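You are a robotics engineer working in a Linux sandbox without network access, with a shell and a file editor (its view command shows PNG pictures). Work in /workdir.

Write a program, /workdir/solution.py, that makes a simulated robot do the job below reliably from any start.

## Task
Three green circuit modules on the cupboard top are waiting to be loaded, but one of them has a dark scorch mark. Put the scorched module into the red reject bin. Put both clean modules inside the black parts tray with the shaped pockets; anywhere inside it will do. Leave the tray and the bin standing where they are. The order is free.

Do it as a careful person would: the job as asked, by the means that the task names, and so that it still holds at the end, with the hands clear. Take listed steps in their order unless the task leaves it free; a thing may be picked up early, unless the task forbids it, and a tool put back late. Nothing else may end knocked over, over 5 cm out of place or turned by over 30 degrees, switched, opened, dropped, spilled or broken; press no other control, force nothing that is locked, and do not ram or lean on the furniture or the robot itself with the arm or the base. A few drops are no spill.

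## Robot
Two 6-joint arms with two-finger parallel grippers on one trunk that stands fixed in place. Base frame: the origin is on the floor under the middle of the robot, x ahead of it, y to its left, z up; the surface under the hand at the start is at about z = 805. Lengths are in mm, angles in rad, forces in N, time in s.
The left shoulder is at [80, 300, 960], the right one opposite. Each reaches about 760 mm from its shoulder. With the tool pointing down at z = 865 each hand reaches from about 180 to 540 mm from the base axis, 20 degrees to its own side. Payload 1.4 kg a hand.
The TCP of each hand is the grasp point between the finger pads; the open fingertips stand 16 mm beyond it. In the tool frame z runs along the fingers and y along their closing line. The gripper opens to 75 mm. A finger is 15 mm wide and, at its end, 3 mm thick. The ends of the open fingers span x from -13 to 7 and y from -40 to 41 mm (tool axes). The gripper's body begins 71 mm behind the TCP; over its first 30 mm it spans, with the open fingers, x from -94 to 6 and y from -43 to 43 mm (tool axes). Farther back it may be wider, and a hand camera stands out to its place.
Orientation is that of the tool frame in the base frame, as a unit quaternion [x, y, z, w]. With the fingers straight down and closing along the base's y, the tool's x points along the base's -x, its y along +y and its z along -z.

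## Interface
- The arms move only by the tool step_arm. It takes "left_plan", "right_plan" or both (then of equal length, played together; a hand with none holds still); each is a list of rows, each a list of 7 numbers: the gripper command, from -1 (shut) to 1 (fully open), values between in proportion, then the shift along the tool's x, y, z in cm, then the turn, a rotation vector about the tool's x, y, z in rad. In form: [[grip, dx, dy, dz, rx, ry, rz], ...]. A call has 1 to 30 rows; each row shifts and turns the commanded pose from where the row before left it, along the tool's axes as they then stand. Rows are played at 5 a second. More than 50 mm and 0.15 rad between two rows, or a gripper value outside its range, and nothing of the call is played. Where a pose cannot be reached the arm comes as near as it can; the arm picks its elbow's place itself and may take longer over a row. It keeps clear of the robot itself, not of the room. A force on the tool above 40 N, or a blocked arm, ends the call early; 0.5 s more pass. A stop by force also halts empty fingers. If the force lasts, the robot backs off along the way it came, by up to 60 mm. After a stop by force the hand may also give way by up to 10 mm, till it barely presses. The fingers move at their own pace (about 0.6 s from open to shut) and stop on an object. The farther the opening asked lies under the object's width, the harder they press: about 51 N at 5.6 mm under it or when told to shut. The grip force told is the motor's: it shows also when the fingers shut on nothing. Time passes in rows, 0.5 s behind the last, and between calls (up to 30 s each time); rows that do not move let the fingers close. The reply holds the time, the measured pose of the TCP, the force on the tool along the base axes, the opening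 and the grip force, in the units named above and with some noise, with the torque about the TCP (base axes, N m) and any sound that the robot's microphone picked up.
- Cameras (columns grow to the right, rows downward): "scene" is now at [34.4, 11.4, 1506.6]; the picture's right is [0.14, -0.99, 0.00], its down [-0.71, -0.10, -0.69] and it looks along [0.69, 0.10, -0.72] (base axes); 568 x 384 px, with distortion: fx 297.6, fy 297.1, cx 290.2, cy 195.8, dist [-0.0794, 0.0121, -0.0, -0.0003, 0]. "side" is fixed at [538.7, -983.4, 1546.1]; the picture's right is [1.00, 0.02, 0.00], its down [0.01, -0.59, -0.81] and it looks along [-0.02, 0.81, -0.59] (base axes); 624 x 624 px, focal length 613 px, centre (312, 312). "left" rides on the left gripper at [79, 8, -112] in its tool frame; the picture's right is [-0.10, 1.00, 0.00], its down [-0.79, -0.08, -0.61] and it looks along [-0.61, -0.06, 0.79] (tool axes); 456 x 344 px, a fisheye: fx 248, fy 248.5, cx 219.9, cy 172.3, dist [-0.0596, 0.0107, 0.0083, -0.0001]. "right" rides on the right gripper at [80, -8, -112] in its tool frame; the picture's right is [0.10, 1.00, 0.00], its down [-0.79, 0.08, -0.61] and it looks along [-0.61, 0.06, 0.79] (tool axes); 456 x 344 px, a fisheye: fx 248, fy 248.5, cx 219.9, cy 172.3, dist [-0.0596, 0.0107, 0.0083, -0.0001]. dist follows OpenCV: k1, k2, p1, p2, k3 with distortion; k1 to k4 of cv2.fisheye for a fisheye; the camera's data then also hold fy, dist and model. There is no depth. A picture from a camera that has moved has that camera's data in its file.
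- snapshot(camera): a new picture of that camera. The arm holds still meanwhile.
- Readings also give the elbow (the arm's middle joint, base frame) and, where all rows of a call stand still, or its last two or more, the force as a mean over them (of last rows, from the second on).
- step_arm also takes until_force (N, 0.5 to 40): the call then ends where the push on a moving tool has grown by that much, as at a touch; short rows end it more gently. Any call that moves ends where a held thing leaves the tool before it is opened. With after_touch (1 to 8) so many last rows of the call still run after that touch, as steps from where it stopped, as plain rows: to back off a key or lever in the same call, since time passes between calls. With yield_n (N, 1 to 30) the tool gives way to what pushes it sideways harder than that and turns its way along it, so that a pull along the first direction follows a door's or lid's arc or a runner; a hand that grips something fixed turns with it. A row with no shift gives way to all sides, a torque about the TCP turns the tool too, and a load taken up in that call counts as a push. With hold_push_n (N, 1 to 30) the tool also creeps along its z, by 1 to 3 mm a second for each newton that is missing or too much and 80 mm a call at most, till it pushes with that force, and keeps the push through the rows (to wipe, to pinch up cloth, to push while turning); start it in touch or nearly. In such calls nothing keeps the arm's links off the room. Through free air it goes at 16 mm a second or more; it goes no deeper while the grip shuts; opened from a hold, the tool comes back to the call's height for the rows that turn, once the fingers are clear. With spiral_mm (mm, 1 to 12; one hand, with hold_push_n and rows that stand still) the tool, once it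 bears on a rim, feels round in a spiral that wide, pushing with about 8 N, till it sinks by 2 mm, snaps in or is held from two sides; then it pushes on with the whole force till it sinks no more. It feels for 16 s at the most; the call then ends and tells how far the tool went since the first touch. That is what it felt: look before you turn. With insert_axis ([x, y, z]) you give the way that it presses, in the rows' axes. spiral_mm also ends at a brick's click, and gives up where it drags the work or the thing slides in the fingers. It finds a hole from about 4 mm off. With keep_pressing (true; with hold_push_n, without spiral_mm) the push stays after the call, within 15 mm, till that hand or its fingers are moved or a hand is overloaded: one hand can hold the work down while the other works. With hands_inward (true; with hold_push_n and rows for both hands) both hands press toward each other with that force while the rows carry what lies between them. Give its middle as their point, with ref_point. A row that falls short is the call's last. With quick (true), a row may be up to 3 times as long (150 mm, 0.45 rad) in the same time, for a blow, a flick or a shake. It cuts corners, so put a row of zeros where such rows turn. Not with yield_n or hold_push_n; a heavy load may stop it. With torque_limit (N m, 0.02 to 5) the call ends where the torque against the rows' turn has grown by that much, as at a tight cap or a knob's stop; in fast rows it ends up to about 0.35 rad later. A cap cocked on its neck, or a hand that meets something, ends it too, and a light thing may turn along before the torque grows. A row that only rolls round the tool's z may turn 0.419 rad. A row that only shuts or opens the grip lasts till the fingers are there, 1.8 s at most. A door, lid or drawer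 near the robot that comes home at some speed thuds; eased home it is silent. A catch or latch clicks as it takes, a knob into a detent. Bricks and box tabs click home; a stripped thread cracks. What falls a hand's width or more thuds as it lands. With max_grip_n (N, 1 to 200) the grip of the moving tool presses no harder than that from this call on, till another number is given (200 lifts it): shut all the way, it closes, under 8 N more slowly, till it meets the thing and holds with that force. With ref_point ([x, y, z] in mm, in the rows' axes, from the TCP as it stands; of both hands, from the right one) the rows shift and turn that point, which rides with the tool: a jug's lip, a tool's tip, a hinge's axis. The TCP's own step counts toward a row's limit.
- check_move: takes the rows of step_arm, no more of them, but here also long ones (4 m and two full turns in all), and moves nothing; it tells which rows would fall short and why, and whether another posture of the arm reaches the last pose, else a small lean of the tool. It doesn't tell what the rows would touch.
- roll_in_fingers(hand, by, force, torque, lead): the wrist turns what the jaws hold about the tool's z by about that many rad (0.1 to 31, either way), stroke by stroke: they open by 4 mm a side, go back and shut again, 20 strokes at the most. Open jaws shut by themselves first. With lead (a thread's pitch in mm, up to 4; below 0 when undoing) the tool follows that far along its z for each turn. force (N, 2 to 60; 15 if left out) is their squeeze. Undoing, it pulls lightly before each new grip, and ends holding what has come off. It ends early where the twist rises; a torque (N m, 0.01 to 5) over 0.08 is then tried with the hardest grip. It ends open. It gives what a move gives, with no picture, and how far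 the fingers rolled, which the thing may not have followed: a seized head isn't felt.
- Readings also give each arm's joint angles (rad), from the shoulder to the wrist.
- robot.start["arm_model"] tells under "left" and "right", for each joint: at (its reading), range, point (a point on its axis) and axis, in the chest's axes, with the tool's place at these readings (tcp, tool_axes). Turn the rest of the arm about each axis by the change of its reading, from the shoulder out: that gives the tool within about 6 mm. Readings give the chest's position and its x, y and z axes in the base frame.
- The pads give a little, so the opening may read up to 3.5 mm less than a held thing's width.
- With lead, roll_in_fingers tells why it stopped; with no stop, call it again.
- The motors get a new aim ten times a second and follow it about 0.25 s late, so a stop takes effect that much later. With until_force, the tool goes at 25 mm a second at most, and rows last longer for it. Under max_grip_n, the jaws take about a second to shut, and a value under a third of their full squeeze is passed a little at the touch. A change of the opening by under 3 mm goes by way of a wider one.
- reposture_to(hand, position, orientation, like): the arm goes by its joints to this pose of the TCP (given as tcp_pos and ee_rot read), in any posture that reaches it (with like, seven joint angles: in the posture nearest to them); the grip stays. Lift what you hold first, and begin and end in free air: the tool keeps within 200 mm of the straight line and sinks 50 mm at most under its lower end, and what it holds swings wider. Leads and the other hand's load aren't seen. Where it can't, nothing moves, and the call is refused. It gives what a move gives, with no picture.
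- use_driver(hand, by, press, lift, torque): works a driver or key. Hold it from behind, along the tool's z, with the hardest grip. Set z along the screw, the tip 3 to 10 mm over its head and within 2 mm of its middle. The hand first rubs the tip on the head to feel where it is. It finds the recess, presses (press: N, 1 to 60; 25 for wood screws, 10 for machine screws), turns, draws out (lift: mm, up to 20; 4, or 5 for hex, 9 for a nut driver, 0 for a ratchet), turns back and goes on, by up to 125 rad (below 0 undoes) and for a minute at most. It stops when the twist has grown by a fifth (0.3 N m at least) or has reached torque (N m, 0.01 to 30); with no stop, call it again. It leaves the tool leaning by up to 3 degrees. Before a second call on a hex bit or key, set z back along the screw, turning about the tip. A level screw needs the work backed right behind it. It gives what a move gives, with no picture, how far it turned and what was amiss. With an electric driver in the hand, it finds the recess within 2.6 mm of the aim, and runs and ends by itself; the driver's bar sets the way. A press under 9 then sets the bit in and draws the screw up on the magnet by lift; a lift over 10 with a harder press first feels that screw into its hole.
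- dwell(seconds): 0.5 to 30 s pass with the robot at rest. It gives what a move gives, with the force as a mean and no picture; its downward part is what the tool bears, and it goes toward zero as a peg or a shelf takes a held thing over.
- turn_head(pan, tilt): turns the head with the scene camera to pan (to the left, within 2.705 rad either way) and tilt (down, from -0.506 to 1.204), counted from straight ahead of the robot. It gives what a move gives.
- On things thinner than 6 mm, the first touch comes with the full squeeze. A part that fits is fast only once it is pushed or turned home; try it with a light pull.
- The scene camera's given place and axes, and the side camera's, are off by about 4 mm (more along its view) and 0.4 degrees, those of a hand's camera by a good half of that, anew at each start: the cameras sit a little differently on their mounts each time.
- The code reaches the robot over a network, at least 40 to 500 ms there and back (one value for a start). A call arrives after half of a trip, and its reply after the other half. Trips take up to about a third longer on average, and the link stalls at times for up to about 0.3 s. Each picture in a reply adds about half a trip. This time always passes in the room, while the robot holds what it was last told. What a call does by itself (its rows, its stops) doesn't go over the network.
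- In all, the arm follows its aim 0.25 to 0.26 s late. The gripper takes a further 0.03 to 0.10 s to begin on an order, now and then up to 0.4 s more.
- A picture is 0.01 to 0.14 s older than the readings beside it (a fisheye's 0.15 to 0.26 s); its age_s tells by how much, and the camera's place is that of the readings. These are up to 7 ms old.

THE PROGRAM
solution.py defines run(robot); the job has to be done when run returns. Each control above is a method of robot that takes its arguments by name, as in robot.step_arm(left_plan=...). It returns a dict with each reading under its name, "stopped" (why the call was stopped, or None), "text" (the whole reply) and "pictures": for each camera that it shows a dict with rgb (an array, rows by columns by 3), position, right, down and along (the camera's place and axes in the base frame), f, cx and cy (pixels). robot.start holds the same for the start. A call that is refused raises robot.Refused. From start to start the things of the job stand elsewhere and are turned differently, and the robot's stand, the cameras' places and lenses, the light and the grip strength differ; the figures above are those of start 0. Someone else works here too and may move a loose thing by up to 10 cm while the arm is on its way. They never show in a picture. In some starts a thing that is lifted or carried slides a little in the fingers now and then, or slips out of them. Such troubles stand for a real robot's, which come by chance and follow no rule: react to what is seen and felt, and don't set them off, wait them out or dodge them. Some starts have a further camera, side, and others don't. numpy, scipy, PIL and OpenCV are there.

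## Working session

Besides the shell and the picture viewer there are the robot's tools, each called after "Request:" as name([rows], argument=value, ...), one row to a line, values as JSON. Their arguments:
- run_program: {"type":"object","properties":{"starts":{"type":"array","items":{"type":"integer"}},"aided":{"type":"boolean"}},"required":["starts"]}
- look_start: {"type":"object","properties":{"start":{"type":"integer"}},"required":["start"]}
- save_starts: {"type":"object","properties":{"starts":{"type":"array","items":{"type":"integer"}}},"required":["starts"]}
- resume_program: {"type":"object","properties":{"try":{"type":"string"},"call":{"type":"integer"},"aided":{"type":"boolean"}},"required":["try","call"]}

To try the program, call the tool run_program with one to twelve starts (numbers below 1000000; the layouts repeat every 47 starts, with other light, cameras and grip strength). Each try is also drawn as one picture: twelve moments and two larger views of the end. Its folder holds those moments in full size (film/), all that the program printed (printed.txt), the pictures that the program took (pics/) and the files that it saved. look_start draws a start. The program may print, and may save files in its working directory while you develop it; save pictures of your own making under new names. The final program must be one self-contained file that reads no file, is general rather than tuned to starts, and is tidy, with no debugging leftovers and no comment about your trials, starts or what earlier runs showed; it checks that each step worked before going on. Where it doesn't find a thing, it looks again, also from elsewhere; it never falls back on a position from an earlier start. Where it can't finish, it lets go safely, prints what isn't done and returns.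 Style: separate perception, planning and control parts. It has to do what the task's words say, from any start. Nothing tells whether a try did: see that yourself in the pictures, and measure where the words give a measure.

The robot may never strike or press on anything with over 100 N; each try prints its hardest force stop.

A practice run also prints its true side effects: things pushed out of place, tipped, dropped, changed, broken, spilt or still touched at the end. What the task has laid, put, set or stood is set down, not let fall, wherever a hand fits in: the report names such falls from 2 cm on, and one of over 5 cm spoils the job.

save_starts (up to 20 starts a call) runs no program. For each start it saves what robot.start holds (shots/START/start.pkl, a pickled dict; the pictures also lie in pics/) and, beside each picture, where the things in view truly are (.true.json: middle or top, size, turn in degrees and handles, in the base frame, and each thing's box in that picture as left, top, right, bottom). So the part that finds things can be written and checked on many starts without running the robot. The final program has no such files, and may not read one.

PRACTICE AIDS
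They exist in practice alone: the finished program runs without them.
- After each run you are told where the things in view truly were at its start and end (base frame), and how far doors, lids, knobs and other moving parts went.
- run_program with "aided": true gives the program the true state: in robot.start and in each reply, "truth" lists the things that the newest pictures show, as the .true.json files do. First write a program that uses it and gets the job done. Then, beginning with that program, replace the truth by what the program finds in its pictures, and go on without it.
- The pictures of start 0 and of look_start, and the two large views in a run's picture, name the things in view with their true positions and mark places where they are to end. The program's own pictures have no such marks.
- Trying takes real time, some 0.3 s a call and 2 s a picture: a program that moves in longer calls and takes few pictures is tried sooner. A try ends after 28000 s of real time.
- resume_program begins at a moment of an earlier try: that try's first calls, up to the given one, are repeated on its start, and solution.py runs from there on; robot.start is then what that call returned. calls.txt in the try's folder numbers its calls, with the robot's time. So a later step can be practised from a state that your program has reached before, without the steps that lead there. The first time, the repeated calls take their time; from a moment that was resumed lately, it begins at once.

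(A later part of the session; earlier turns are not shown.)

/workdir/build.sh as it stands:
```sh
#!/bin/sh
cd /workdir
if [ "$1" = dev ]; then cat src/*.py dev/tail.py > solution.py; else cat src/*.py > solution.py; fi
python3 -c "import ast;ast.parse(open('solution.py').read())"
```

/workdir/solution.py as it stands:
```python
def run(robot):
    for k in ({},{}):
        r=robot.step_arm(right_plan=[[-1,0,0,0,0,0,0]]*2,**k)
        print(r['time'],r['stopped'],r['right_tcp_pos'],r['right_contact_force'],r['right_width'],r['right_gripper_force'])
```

```bash
cd /workdir && ./build.sh && wc -l solution.py && awk 'length>100' solution.py; (python3 -m pyflakes solution.py 2>&1 | head); python3 - <<'E'
import ast,re
src=open('/workdir/solution.py').read();t=ast.parse(src)
defs=set()
for n in ast.walk(t):
    if isinstance(n,(ast.FunctionDef,ast.ClassDef)): defs.add(n.name)
    elif isinstance(n,ast.Name) and isinstance(n.ctx,ast.Store): defs.add(n.id)
    elif isinstance(n,ast.Attribute) and isinstance(n.ctx,ast.Store): defs.add(n.attr)
    elif isinstance(n,ast.alias): defs.add(n.asname or n.name)
used={n.id for n in ast.walk(t) if isinstance(n,ast.Name) and isinstance(n.ctx,ast.Load)}|{n.attr for n in ast.walk(t) if isinstance(n,ast.Attribute) and isinstance(n.ctx,ast.Load)}
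print('unused',defs-used)
for f in ast.walk(t):
    if isinstance(f,ast.FunctionDef):
        ld={n.id for n in ast.walk(f) if isinstance(n,ast.Name) and isinstance(n.ctx,ast.Load)}
        st={n.id for n in ast.walk(f) if isinstance(n,ast.Name) and isinstance(n.ctx,ast.Store)}|{a.arg for a in f.args.args}
        if st-ld-{'_','self'}: print(f.name,st-ld-{'_','self'})
E
grep -nE "truth|open\(|print\(|trial|\bstart [0-9]|debug" solution.py; grep -n "#" solution.py | grep -v "# ====" | cut -c1-140; cp solution.py /workdir/final_v2.py; cp -r src src_v2
```

```text
1678 solution.py
python3.13: No module named pyflakes
unused {'__post_init__', 'run', '_', '__init__'}
1630:            print(f"Looking again: {trouble}.")
1674:        print(f"Stopped: {trouble}.")
1678:    print(f"Not done: {'; '.join(undone)}." if undone else "All three modules are sorted.")
19:# Geometry
118:# Shapes. Each thing's frame lies in the middle of its foot; a box is x0, x1, y0, y1, z0, z1.
123:# A module is an L-shaped board, too wide for the gripper except at the tab with the connector.
131:# The two ways it lies on a level surface: on its plain back, or propped on its connector.
142:# Outline, foot height, top height, top colour, side colour; in the order of drawing.
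172:# Bare board inside the scorch mark, and bare board away from it.
185:# The tray is so nearly square that its walls are given room for either quarter turn.
194:CLEAR_SIGHT = np.array([-0.28, 0, 0.96])     # where that camera sees past the fingers
196:# Cuts through a finger in the tool frame: z, least x, greatest x, thickness.
207:# Perception
218:# How far a pose may lie from where it is expected, along and about its three axes.
289:    match: float      # correlation of the picture with the drawn module
290:    seen: float       # share of the module in free sight
291:    shade: float      # brightness where a scorch mark would be, relative to the bare board
451:    for sigma, tilt in ((4, 0.1), (2, 0.6), (1, 1)):     # only fine detail tells the tilt
690:# Planning
832:    waiting: list        # modules that are not yet where they belong
833:    loaded: list         # modules in the tray
834:    ground: np.ndarray   # points known to lie on the cupboard top
866:    tool: np.ndarray     # pose of the tool in the module's frame
867:    width: float         # of what the fingers hold
869:    risk: float          # further cost of carrying the module high in it
872:        self.opening = min(self.width + 30, FULL_OPENING)     # to come with
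873:        self.parting = self.width + 13                        # to leave with
885:    # Side of the board, quarter turns, place of the fingertips, leans, width, cost, risk.
1026:    tool: np.ndarray     # in the module's frame
1028:    press: float         # how far under the touch the hand aims
1059:        access = self.access(shifted(stages, (12, 0, 0)))     # with some reach to spare
1096:        if self.module.steep:     # it is to tip over, best onto its back, and needs room for that
1236:# Control
1239:SEAT = 7.0     # how far over its grasp the hand is set right before it goes down
1264:        self.held = None      # pose of the held module in the tool frame
1265:        self.leeway = 28.0    # how far to the side the hand may truly be from its reading
1385:        if self.lead[2] < -14:     # ease off to a light push
1454:    # Nearly shut, the fingers go down till their tips stand on the board.
1459:    if arm.width > grasp.width + 2.5:     # a tip has gone past the board's edge
1477:    if arm.held is not None:     # in a slack grip, the module first settles on what bears it
1483:    with suppress(Trouble):     # the next way is planned from wherever the empty hand has stopped
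1513:# The job
1528:        self.bin_used = False         # whether a module has been seen in the bin
1529:        self.setbacks = Counter()     # failures by hand and method
1530:        self.fumbled = False          # whether the last step failed to fetch a fallen module
```

```bash
cd /workdir && ./build.sh && cmp solution.py final_v2.py && wc -l solution.py && python -c "import ast;ast.parse(open('solution.py').read())" && grep -n "truth\|open(" solution.py | head
```

```text
1678 solution.py
```

Request:
run_program(starts=[34,35,36,37,38,39,40,41,42,43,44,45])

```text
start 34: the program ran to its end; ended at 297 s after 185 calls; force stops 0; side effects: none; picture: runs/055_start34/film.png
truly, at the start (base frame, mm): scorched control module middle [437.0, -284.0, 820.0], turned -153.0 degrees; red reject bin middle [689.0, -343.0, 867.0], turned -178.0 degrees; control module middle [452.0, 18.0, 820.0], turned 73.0 degrees; high parts tray middle [476.0, 323.0, 847.0], turned 92.0 degrees; control module middle [670.0, -128.0, 820.0], turned -95.0 degrees
truly, at the end (base frame, mm): scorched control module middle [709.0, -318.0, 824.0], turned -178.0 degrees; red reject bin middle [689.0, -343.0, 867.0], turned -178.0 degrees; control module middle [423.0, 244.0, 886.0], turned -131.0 degrees; high parts tray middle [476.0, 323.0, 847.0], turned 92.0 degrees; control module middle [438.0, 394.0, 886.0], turned 44.0 degrees
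Looking again: the module is not where it was seen.
All three modules are sorted.

start 35: the program ran to its end; ended at 324 s after 199 calls; force stops 0; side effects: none; picture: runs/055_start35/film.png
truly, at the start (base frame, mm): scorched control module middle [438.0, -248.0, 820.0], turned -68.0 degrees; red reject bin middle [708.0, -339.0, 867.0], turned -105.0 degrees; control module middle [471.0, -98.0, 820.0], turned -70.0 degrees; high parts tray middle [578.0, 327.0, 847.0], turned -176.0 degrees; control module middle [670.0, -70.0, 820.0], turned -79.0 degrees
truly, at the end (base frame, mm): scorched control module middle [684.0, -331.0, 824.0], turned -111.0 degrees; red reject bin middle [708.0, -339.0, 867.0], turned -105.0 degrees; control module middle [515.0, 405.0, 886.0], turned 47.0 degrees; high parts tray middle [579.0, 327.0, 847.0], turned -176.0 degrees; control module middle [547.0, 259.0, 886.0], turned 54.0 degrees
truly, parts that move: right stock cupboard door turns from 0 (shut) to 88 (open) degrees: 0 at the start, 0 to 0 on the way, 0 at the end
Looking again: the module is not where it was seen.
All three modules are sorted.

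start 36: the program ran to its end; ended at 282 s after 196 calls; force stops 0; side effects: none; picture: runs/055_start36/film.png
truly, at the start (base frame, mm): scorched control module middle [390.0, 8.0, 820.0], turned 113.0 degrees; red reject bin middle [703.0, -99.0, 867.0], turned 130.0 degrees; control module middle [420.0, 153.0, 820.0], turned 100.0 degrees; high parts tray middle [527.0, 433.0, 847.0], turned 90.0 degrees; control module middle [667.0, 152.0, 820.0], turned 95.0 degrees
truly, at the end (base frame, mm): scorched control module middle [691.0, -109.0, 824.0], turned -160.0 degrees; red reject bin middle [703.0, -99.0, 867.0], turned 130.0 degrees; control module middle [479.0, 347.0, 886.0], turned -132.0 degrees; high parts tray middle [527.0, 433.0, 847.0], turned 90.0 degrees; control module middle [451.0, 509.0, 884.0], turned 123.0 degrees
truly, parts that move: middle stock cupboard door turns from 0 (shut) to 88 (open) degrees: 0 at the start, 0 to 0 on the way, 0 at the end
Looking again: the module hangs too far out of the fingers.
Looking again: the module hangs too far out of the fingers.
All three modules are sorted.

start 37: the program ran to its end; ended at 304 s after 191 calls; force stops 0; side effects: none; picture: runs/055_start37/film.png
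truly, at the start (base frame, mm): scorched control module middle [466.0, -318.0, 820.0], turned 45.0 degrees; red reject bin middle [691.0, -270.0, 867.0], turned 98.0 degrees; control module middle [449.0, -109.0, 820.0], turned -57.0 degrees; high parts tray middle [573.0, 277.0, 847.0], turned 158.0 degrees; control module middle [715.0, -76.0, 820.0], turned -161.0 degrees
truly, at the end (base frame, mm): scorched control module middle [678.0, -279.0, 824.0], turned -77.0 degrees; red reject bin middle [691.0, -270.0, 867.0], turned 98.0 degrees; control module middle [548.0, 352.0, 886.0], turned 26.0 degrees; high parts tray middle [573.0, 277.0, 847.0], turned 158.0 degrees; control module middle [481.0, 204.0, 886.0], turned -152.0 degrees
All three modules are sorted.

start 38: the program ran to its end; ended at 351 s after 192 calls; force stops 1, the hardest at 40 N; side effects: none; picture: runs/055_start38/film.png
truly, at the start (base frame, mm): scorched control module middle [375.0, -253.0, 820.0], turned -96.0 degrees; red reject bin middle [593.0, -353.0, 867.0], turned -120.0 degrees; control module middle [476.0, 4.0, 820.0], turned 110.0 degrees; high parts tray middle [610.0, 369.0, 847.0], turned -94.0 degrees; control module middle [703.0, -45.0, 820.0], turned -158.0 degrees
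truly, at the end (base frame, mm): scorched control module middle [569.0, -339.0, 824.0], turned -127.0 degrees; red reject bin middle [592.0, -351.0, 867.0], turned -119.0 degrees; control module middle [538.0, 311.0, 887.0], turned 129.0 degrees; high parts tray middle [610.0, 369.0, 847.0], turned -94.0 degrees; control module middle [589.0, 466.0, 886.0], turned 45.0 degrees
truly, parts that move: right stock cupboard door turns from 0 (shut) to 88 (open) degrees: 0 at the start, 0 to 0 on the way, 0 at the end
Looking again: the left arm stopped: stopped in row 2 (left hand): the force on the tool passed its limit at 40 N (the readings are from after the stop); the commanded pose is now the measured one.
All three modules are sorted.

start 39: the program ran to its end; ended at 557 s after 270 calls; force stops 0; side effects: none; picture: runs/055_start39/film.png
truly, at the start (base frame, mm): scorched control module middle [560.0, -160.0, 820.0], turned -126.0 degrees; red reject bin middle [815.0, -226.0, 867.0], turned 173.0 degrees; control module middle [539.0, 7.0, 820.0], turned -110.0 degrees; high parts tray middle [667.0, 418.0, 847.0], turned 19.0 degrees; control module middle [746.0, 55.0, 820.0], turned -94.0 degrees
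truly, at the end (base frame, mm): scorched control module middle [819.0, -252.0, 824.0], turned -80.0 degrees; red reject bin middle [816.0, -226.0, 867.0], turned 173.0 degrees; control module middle [560.0, 463.0, 886.0], turned 157.0 degrees; high parts tray middle [667.0, 418.0, 847.0], turned 19.0 degrees; control module middle [659.0, 346.0, 883.0], turned 61.0 degrees
All three modules are sorted.

start 40: the program ran to its end; ended at 250 s after 137 calls; force stops 0; side effects: none; picture: runs/055_start40/film.png
truly, at the start (base frame, mm): scorched control module middle [378.0, -68.0, 820.0], turned -6.0 degrees; red reject bin middle [620.0, -98.0, 867.0], turned 80.0 degrees; control module middle [381.0, 153.0, 820.0], turned 174.0 degrees; high parts tray middle [488.0, 499.0, 847.0], turned 25.0 degrees; control module middle [511.0, 126.0, 820.0], turned 0.0 degrees
truly, at the end (base frame, mm): scorched control module middle [612.0, -93.0, 824.0], turned -89.0 degrees; red reject bin middle [620.0, -98.0, 867.0], turned 80.0 degrees; control module middle [451.0, 395.0, 886.0], turned 157.0 degrees; high parts tray middle [488.0, 499.0, 847.0], turned 25.0 degrees; control module middle [428.0, 560.0, 884.0], turned 69.0 degrees
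All three modules are sorted.

start 41: the program ran to its end; ended at 320 s after 212 calls; force stops 0; side effects: none; picture: runs/055_start41/film.png
truly, at the start (base frame, mm): scorched control module middle [430.0, -228.0, 820.0], turned 127.0 degrees; red reject bin middle [757.0, -306.0, 867.0], turned -84.0 degrees; control module middle [441.0, -45.0, 820.0], turned 72.0 degrees; high parts tray middle [587.0, 356.0, 847.0], turned -57.0 degrees; control module middle [709.0, -53.0, 820.0], turned -137.0 degrees
truly, at the end (base frame, mm): scorched control module middle [713.0, -308.0, 824.0], turned 179.0 degrees; red reject bin middle [757.0, -306.0, 867.0], turned -84.0 degrees; control module middle [524.0, 288.0, 885.0], turned 175.0 degrees; high parts tray middle [587.0, 356.0, 847.0], turned -57.0 degrees; control module middle [546.0, 420.0, 886.0], turned 77.0 degrees
truly, parts that move: right stock cupboard door turns from 0 (shut) to 88 (open) degrees: 0 at the start, 0 to 0 on the way, 0 at the end
Looking again: the module is out of reach for this grasp.
All three modules are sorted.

start 42: the program ran to its end; ended at 344 s after 191 calls; force stops 0; side effects: none; picture: runs/055_start42/film.png
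truly, at the start (base frame, mm): scorched control module middle [441.0, -81.0, 820.0], turned 50.0 degrees; red reject bin middle [789.0, -43.0, 867.0], turned 95.0 degrees; control module middle [432.0, 99.0, 820.0], turned -112.0 degrees; high parts tray middle [570.0, 539.0, 847.0], turned -29.0 degrees; control module middle [606.0, 39.0, 820.0], turned 177.0 degrees
truly, at the end (base frame, mm): scorched control module middle [738.0, -56.0, 865.0], turned -67.0 degrees; red reject bin middle [789.0, -43.0, 867.0], turned 95.0 degrees; control module middle [500.0, 586.0, 886.0], turned 106.0 degrees; high parts tray middle [570.0, 539.0, 847.0], turned -29.0 degrees; control module middle [571.0, 441.0, 886.0], turned -162.0 degrees
truly, parts that move: middle stock cupboard door turns from 0 (shut) to 88 (open) degrees: 0 at the start, 0 to 0 on the way, 0 at the end
Looking again: the right arm stopped: stopped in row 21 (right hand): the held thing left the tool; the commanded pose is now the measured one.
Looking again: the fingers did not get round the module.
All three modules are sorted.

start 43: the program ran to its end; ended at 208 s after 132 calls; force stops 0; side effects: none; picture: runs/055_start43/film.png
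truly, at the start (base frame, mm): scorched control module middle [438.0, -61.0, 820.0], turned -38.0 degrees; red reject bin middle [621.0, -167.0, 867.0], turned -9.0 degrees; control module middle [482.0, 97.0, 820.0], turned -86.0 degrees; high parts tray middle [594.0, 502.0, 847.0], turned -156.0 degrees; control module middle [667.0, 47.0, 820.0], turned -8.0 degrees
truly, at the end (base frame, mm): scorched control module middle [614.0, -190.0, 824.0], turned 166.0 degrees; red reject bin middle [621.0, -167.0, 867.0], turned -9.0 degrees; control module middle [519.0, 529.0, 886.0], turned 71.0 degrees; high parts tray middle [594.0, 502.0, 847.0], turned -156.0 degrees; control module middle [652.0, 442.0, 884.0], turned 66.0 degrees
All three modules are sorted.

start 44: the program ran to its end; ended at 301 s after 171 calls; force stops 0; side effects: none; picture: runs/055_start44/film.png
truly, at the start (base frame, mm): scorched control module middle [410.0, -295.0, 820.0], turned 75.0 degrees; red reject bin middle [738.0, -333.0, 867.0], turned 63.0 degrees; control module middle [474.0, -84.0, 820.0], turned 13.0 degrees; high parts tray middle [617.0, 314.0, 847.0], turned 179.0 degrees; control module middle [633.0, -71.0, 820.0], turned 114.0 degrees
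truly, at the end (base frame, mm): scorched control module middle [714.0, -326.0, 824.0], turned -140.0 degrees; red reject bin middle [738.0, -333.0, 867.0], turned 63.0 degrees; control module middle [578.0, 381.0, 886.0], turned 46.0 degrees; high parts tray middle [617.0, 314.0, 847.0], turned 179.0 degrees; control module middle [553.0, 236.0, 885.0], turned 71.0 degrees
truly, parts that move: right stock cupboard door turns from 0 (shut) to 88 (open) degrees: 0 at the start, 0 to 0 on the way, 0 at the end
All three modules are sorted.

start 45: the program ran to its end; ended at 229 s after 154 calls; force stops 1, the hardest at 40 N; side effects: scorched control module was let fall 5 cm into its place; picture: runs/055_start45/film.png
truly, at the start (base frame, mm): scorched control module middle [426.0, -207.0, 820.0], turned 89.0 degrees; red reject bin middle [784.0, -318.0, 867.0], turned -180.0 degrees; control module middle [442.0, -90.0, 820.0], turned 105.0 degrees; high parts tray middle [559.0, 273.0, 847.0], turned 61.0 degrees; control module middle [639.0, -85.0, 820.0], turned 79.0 degrees
truly, at the end (base frame, mm): scorched control module middle [795.0, -321.0, 824.0], turned -164.0 degrees; red reject bin middle [784.0, -318.0, 867.0], turned -180.0 degrees; control module middle [511.0, 353.0, 886.0], turned 109.0 degrees; high parts tray middle [559.0, 273.0, 847.0], turned 61.0 degrees; control module middle [487.0, 204.0, 886.0], turned -161.0 degrees
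truly, parts that move: right stock cupboard door turns from 0 (shut) to 88 (open) degrees: 0 at the start, 0 to 0 on the way, 0 at the end
All three modules are sorted.
```

View /workdir/runs/055_start42/film.png

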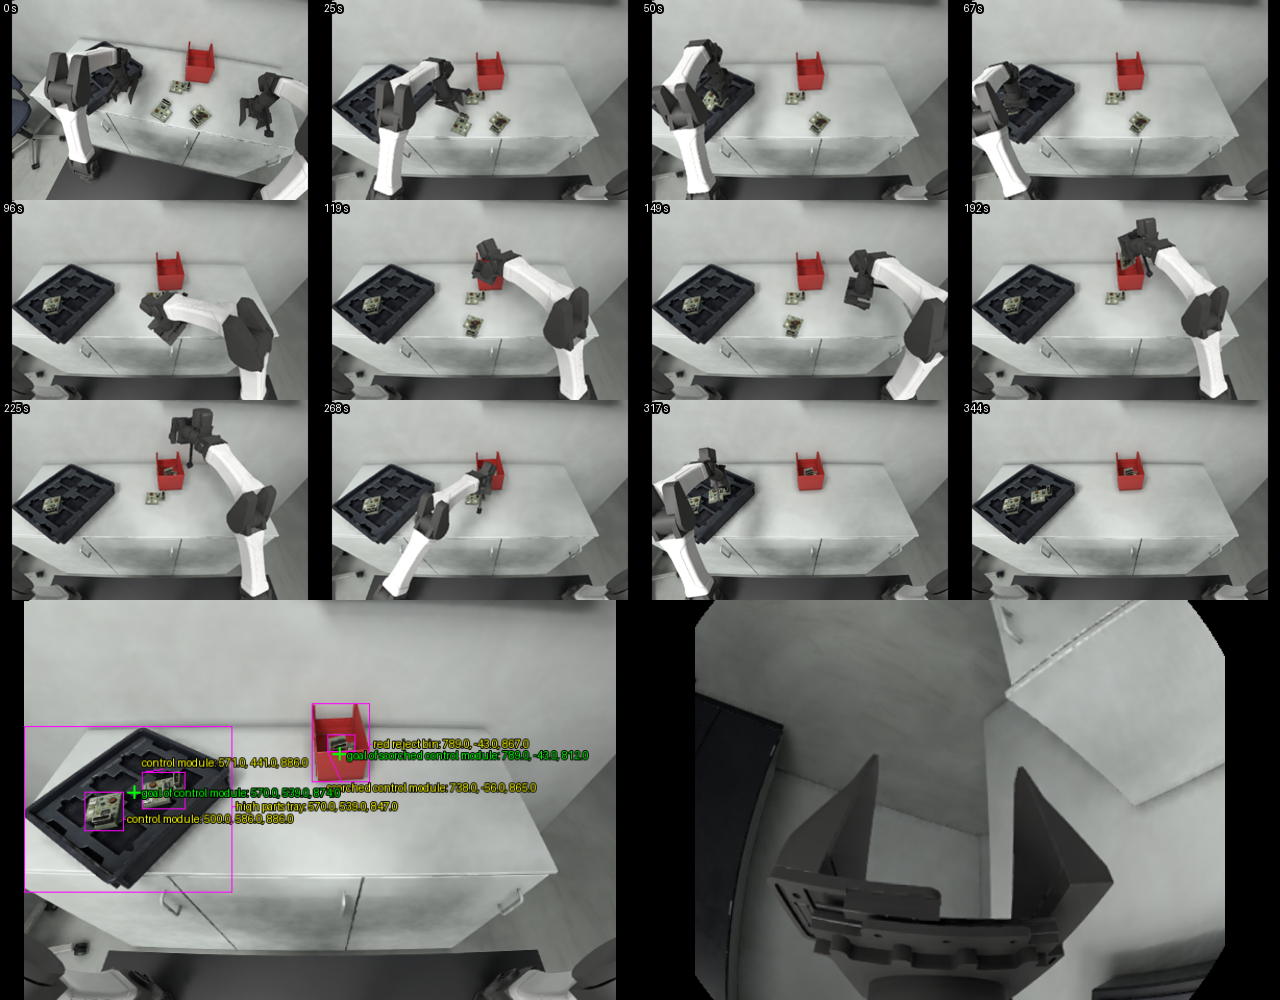

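View /workdir/runs/055_start45/film.png

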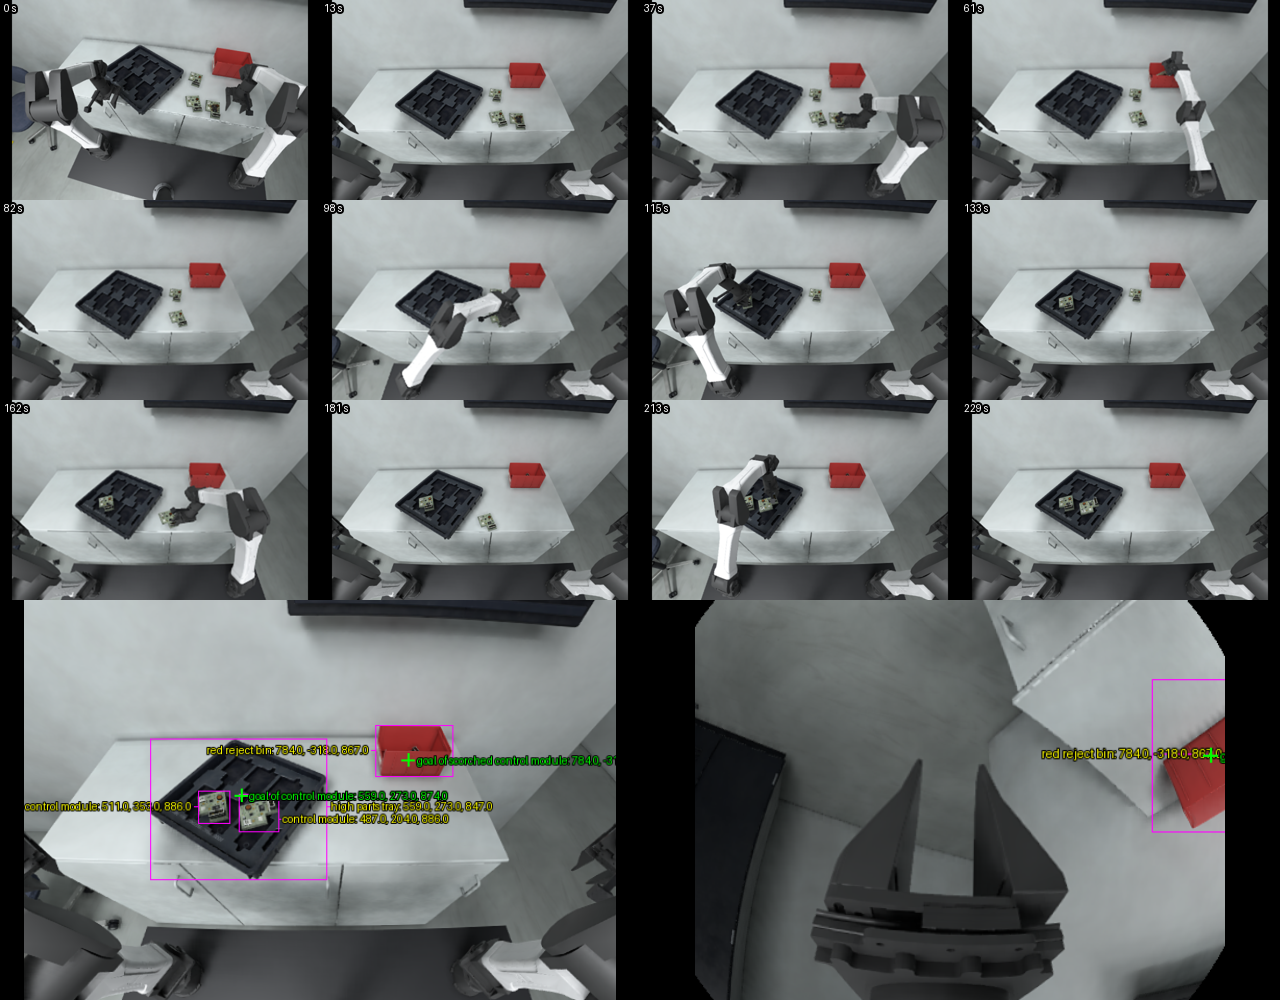

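```bash
cd /workdir && wc -l src/*.py && ls runs/055_start45 runs/055_start45/pics | head -80; cat runs/055_start45/calls.txt | cut -c1-200 | head -160
```

```text
  116 src/a_head.py
   89 src/b_shapes.py
  483 src/c_perception.py
  546 src/d_planning.py
  277 src/e_control.py
  167 src/f_job.py
 1678 total
runs/055_start45:
calls.txt
film
film.png
pics
printed.txt
solution.py

runs/055_start45/pics:
000_left.json
000_left.png
000_right.json
000_right.png
000_scene.json
000_scene.png
000_side.json
000_side.png
010_scene.json
010_scene.png
014_right.json
014_right.png
017_right.json
017_right.png
022_right.json
022_right.png
030_right.json
030_right.png
035_scene.json
035_scene.png
037_right.json
037_right.png
056_right.json
056_right.png
061_scene.json
061_scene.png
065_left.json
065_left.png
068_left.json
068_left.png
073_left.json
073_left.png
081_left.json
081_left.png
085_scene.json
085_scene.png
087_left.json
087_left.png
102_scene.json
102_scene.png
106_right.json
106_right.png
109_right.json
109_right.png
115_right.json
115_right.png
122_right.json
122_right.png
126_scene.json
126_scene.png
128_right.json
128_right.png
143_scene.json
143_scene.png
147_left.json
147_left.png
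150_left.json
150_left.png
154_left.json
154_left.png
162_left.json
162_left.png
165_scene.json
165_scene.png
167_left.json
167_left.png
179_scene.json
179_scene.png
1 2.2 s step_arm
2 4.6 s step_arm
3 7.0 s step_arm
4 7.8 s reposture_to
5 11.0 s step_arm
6 11.7 s reposture_to
7 12.9 s turn_head
8 13.0 s snapshot
9 26.1 s step_arm
10 27.2 s dwell
11 27.3 s snapshot
12 29.1 s step_arm
13 30.1 s dwell
14 30.2 s snapshot
15 31.3 s step_arm
16 32.1 s step_arm
17 33.1 s dwell
18 33.2 s snapshot
19 34.6 s step_arm
20 35.9 s step_arm
21 37.1 s step_arm
22 38.3 s step_arm
23 39.3 s step_arm
24 40.4 s dwell
25 40.4 s snapshot
26 48.1 s step_arm
27 49.1 s step_arm
28 50.1 s turn_head
29 50.2 s snapshot
30 51.4 s dwell
31 51.5 s snapshot
32 54.5 s step_arm
33 55.9 s step_arm
34 57.2 s step_arm
35 58.6 s step_arm
36 60.0 s step_arm
37 61.0 s step_arm
38 61.9 s step_arm
39 62.7 s step_arm
40 63.9 s step_arm
41 65.1 s step_arm
42 66.5 s step_arm
43 69.1 s step_arm
44 75.5 s step_arm
45 76.6 s dwell
46 76.6 s snapshot
47 81.7 s step_arm
48 82.5 s reposture_to
49 83.6 s turn_head
50 83.6 s snapshot
51 92.9 s step_arm
52 94.0 s dwell
53 94.0 s snapshot
54 95.5 s step_arm
55 96.6 s dwell
56 96.7 s snapshot
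57 98.0 s step_arm
58 99.0 s step_arm
59 100.0 s dwell
60 100.1 s snapshot
61 101.4 s step_arm
62 102.8 s step_arm
63 104.0 s step_arm
64 105.2 s step_arm
65 106.4 s step_arm
66 107.4 s dwell
67 107.5 s snapshot
68 113.6 s step_arm
69 114.7 s turn_head
70 114.8 s snapshot
71 116.0 s dwell
72 116.0 s snapshot
73 117.5 s step_arm
74 118.5 s step_arm
75 119.5 s step_arm
76 120.4 s step_arm
77 121.2 s step_arm
78 122.2 s step_arm
79 123.8 s step_arm
80 124.9 s step_arm
81 126.1 s step_arm
82 131.5 s step_arm
83 132.3 s reposture_to
84 133.4 s turn_head
85 133.4 s snapshot
86 141.7 s step_arm
87 142.8 s dwell
88 142.8 s snapshot
89 144.4 s step_arm
90 145.4 s dwell
91 145.5 s snapshot
92 146.6 s step_arm
93 147.4 s step_arm
94 148.4 s step_arm
95 149.4 s dwell
96 149.5 s snapshot
97 150.9 s step_arm
98 152.2 s step_arm
99 153.4 s step_arm
100 154.6 s step_arm
101 155.6 s step_arm
102 156.7 s dwell
103 156.7 s snapshot
104 162.2 s step_arm
105 163.2 s turn_head
106 163.3 s snapshot
107 164.5 s dwell
108 164.6 s snapshot
109 166.1 s step_arm
110 167.1 s step_arm
111 168.1 s step_arm
112 169.0 s step_arm
113 169.8 s step_arm
114 170.8 s step_arm
115 171.9 s step_arm
116 173.3 s step_arm
117 174.5 s step_arm
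118 179.3 s step_arm
119 180.1 s reposture_to
120 181.2 s turn_head
121 181.2 s snapshot
122 190.5 s step_arm
123 191.5 s dwell
124 191.6 s snapshot
125 193.1 s step_arm
126 194.2 s dwell
127 194.2 s snapshot
128 195.6 s step_arm
129 196.4 s step_arm
130 197.4 s dwell
131 197.5 s snapshot
132 198.8 s step_arm
133 200.2 s step_arm
134 201.3 s step_arm
135 202.6 s step_arm
136 203.6 s step_arm
137 204.6 s dwell
138 204.7 s snapshot
139 211.6 s step_arm
140 212.7 s turn_head
141 212.8 s snapshot
142 214.0 s dwell
143 214.0 s snapshot
144 215.6 s step_arm
145 216.6 s step_arm
146 217.6 s step_arm
147 218.5 s step_arm
148 220.1 s step_arm
149 221.3 s step_arm
150 222.6 s step_arm
151 227.2 s step_arm
152 228.0 s reposture_to
153 229.0 s turn_head
154 229.1 s snapshot
```

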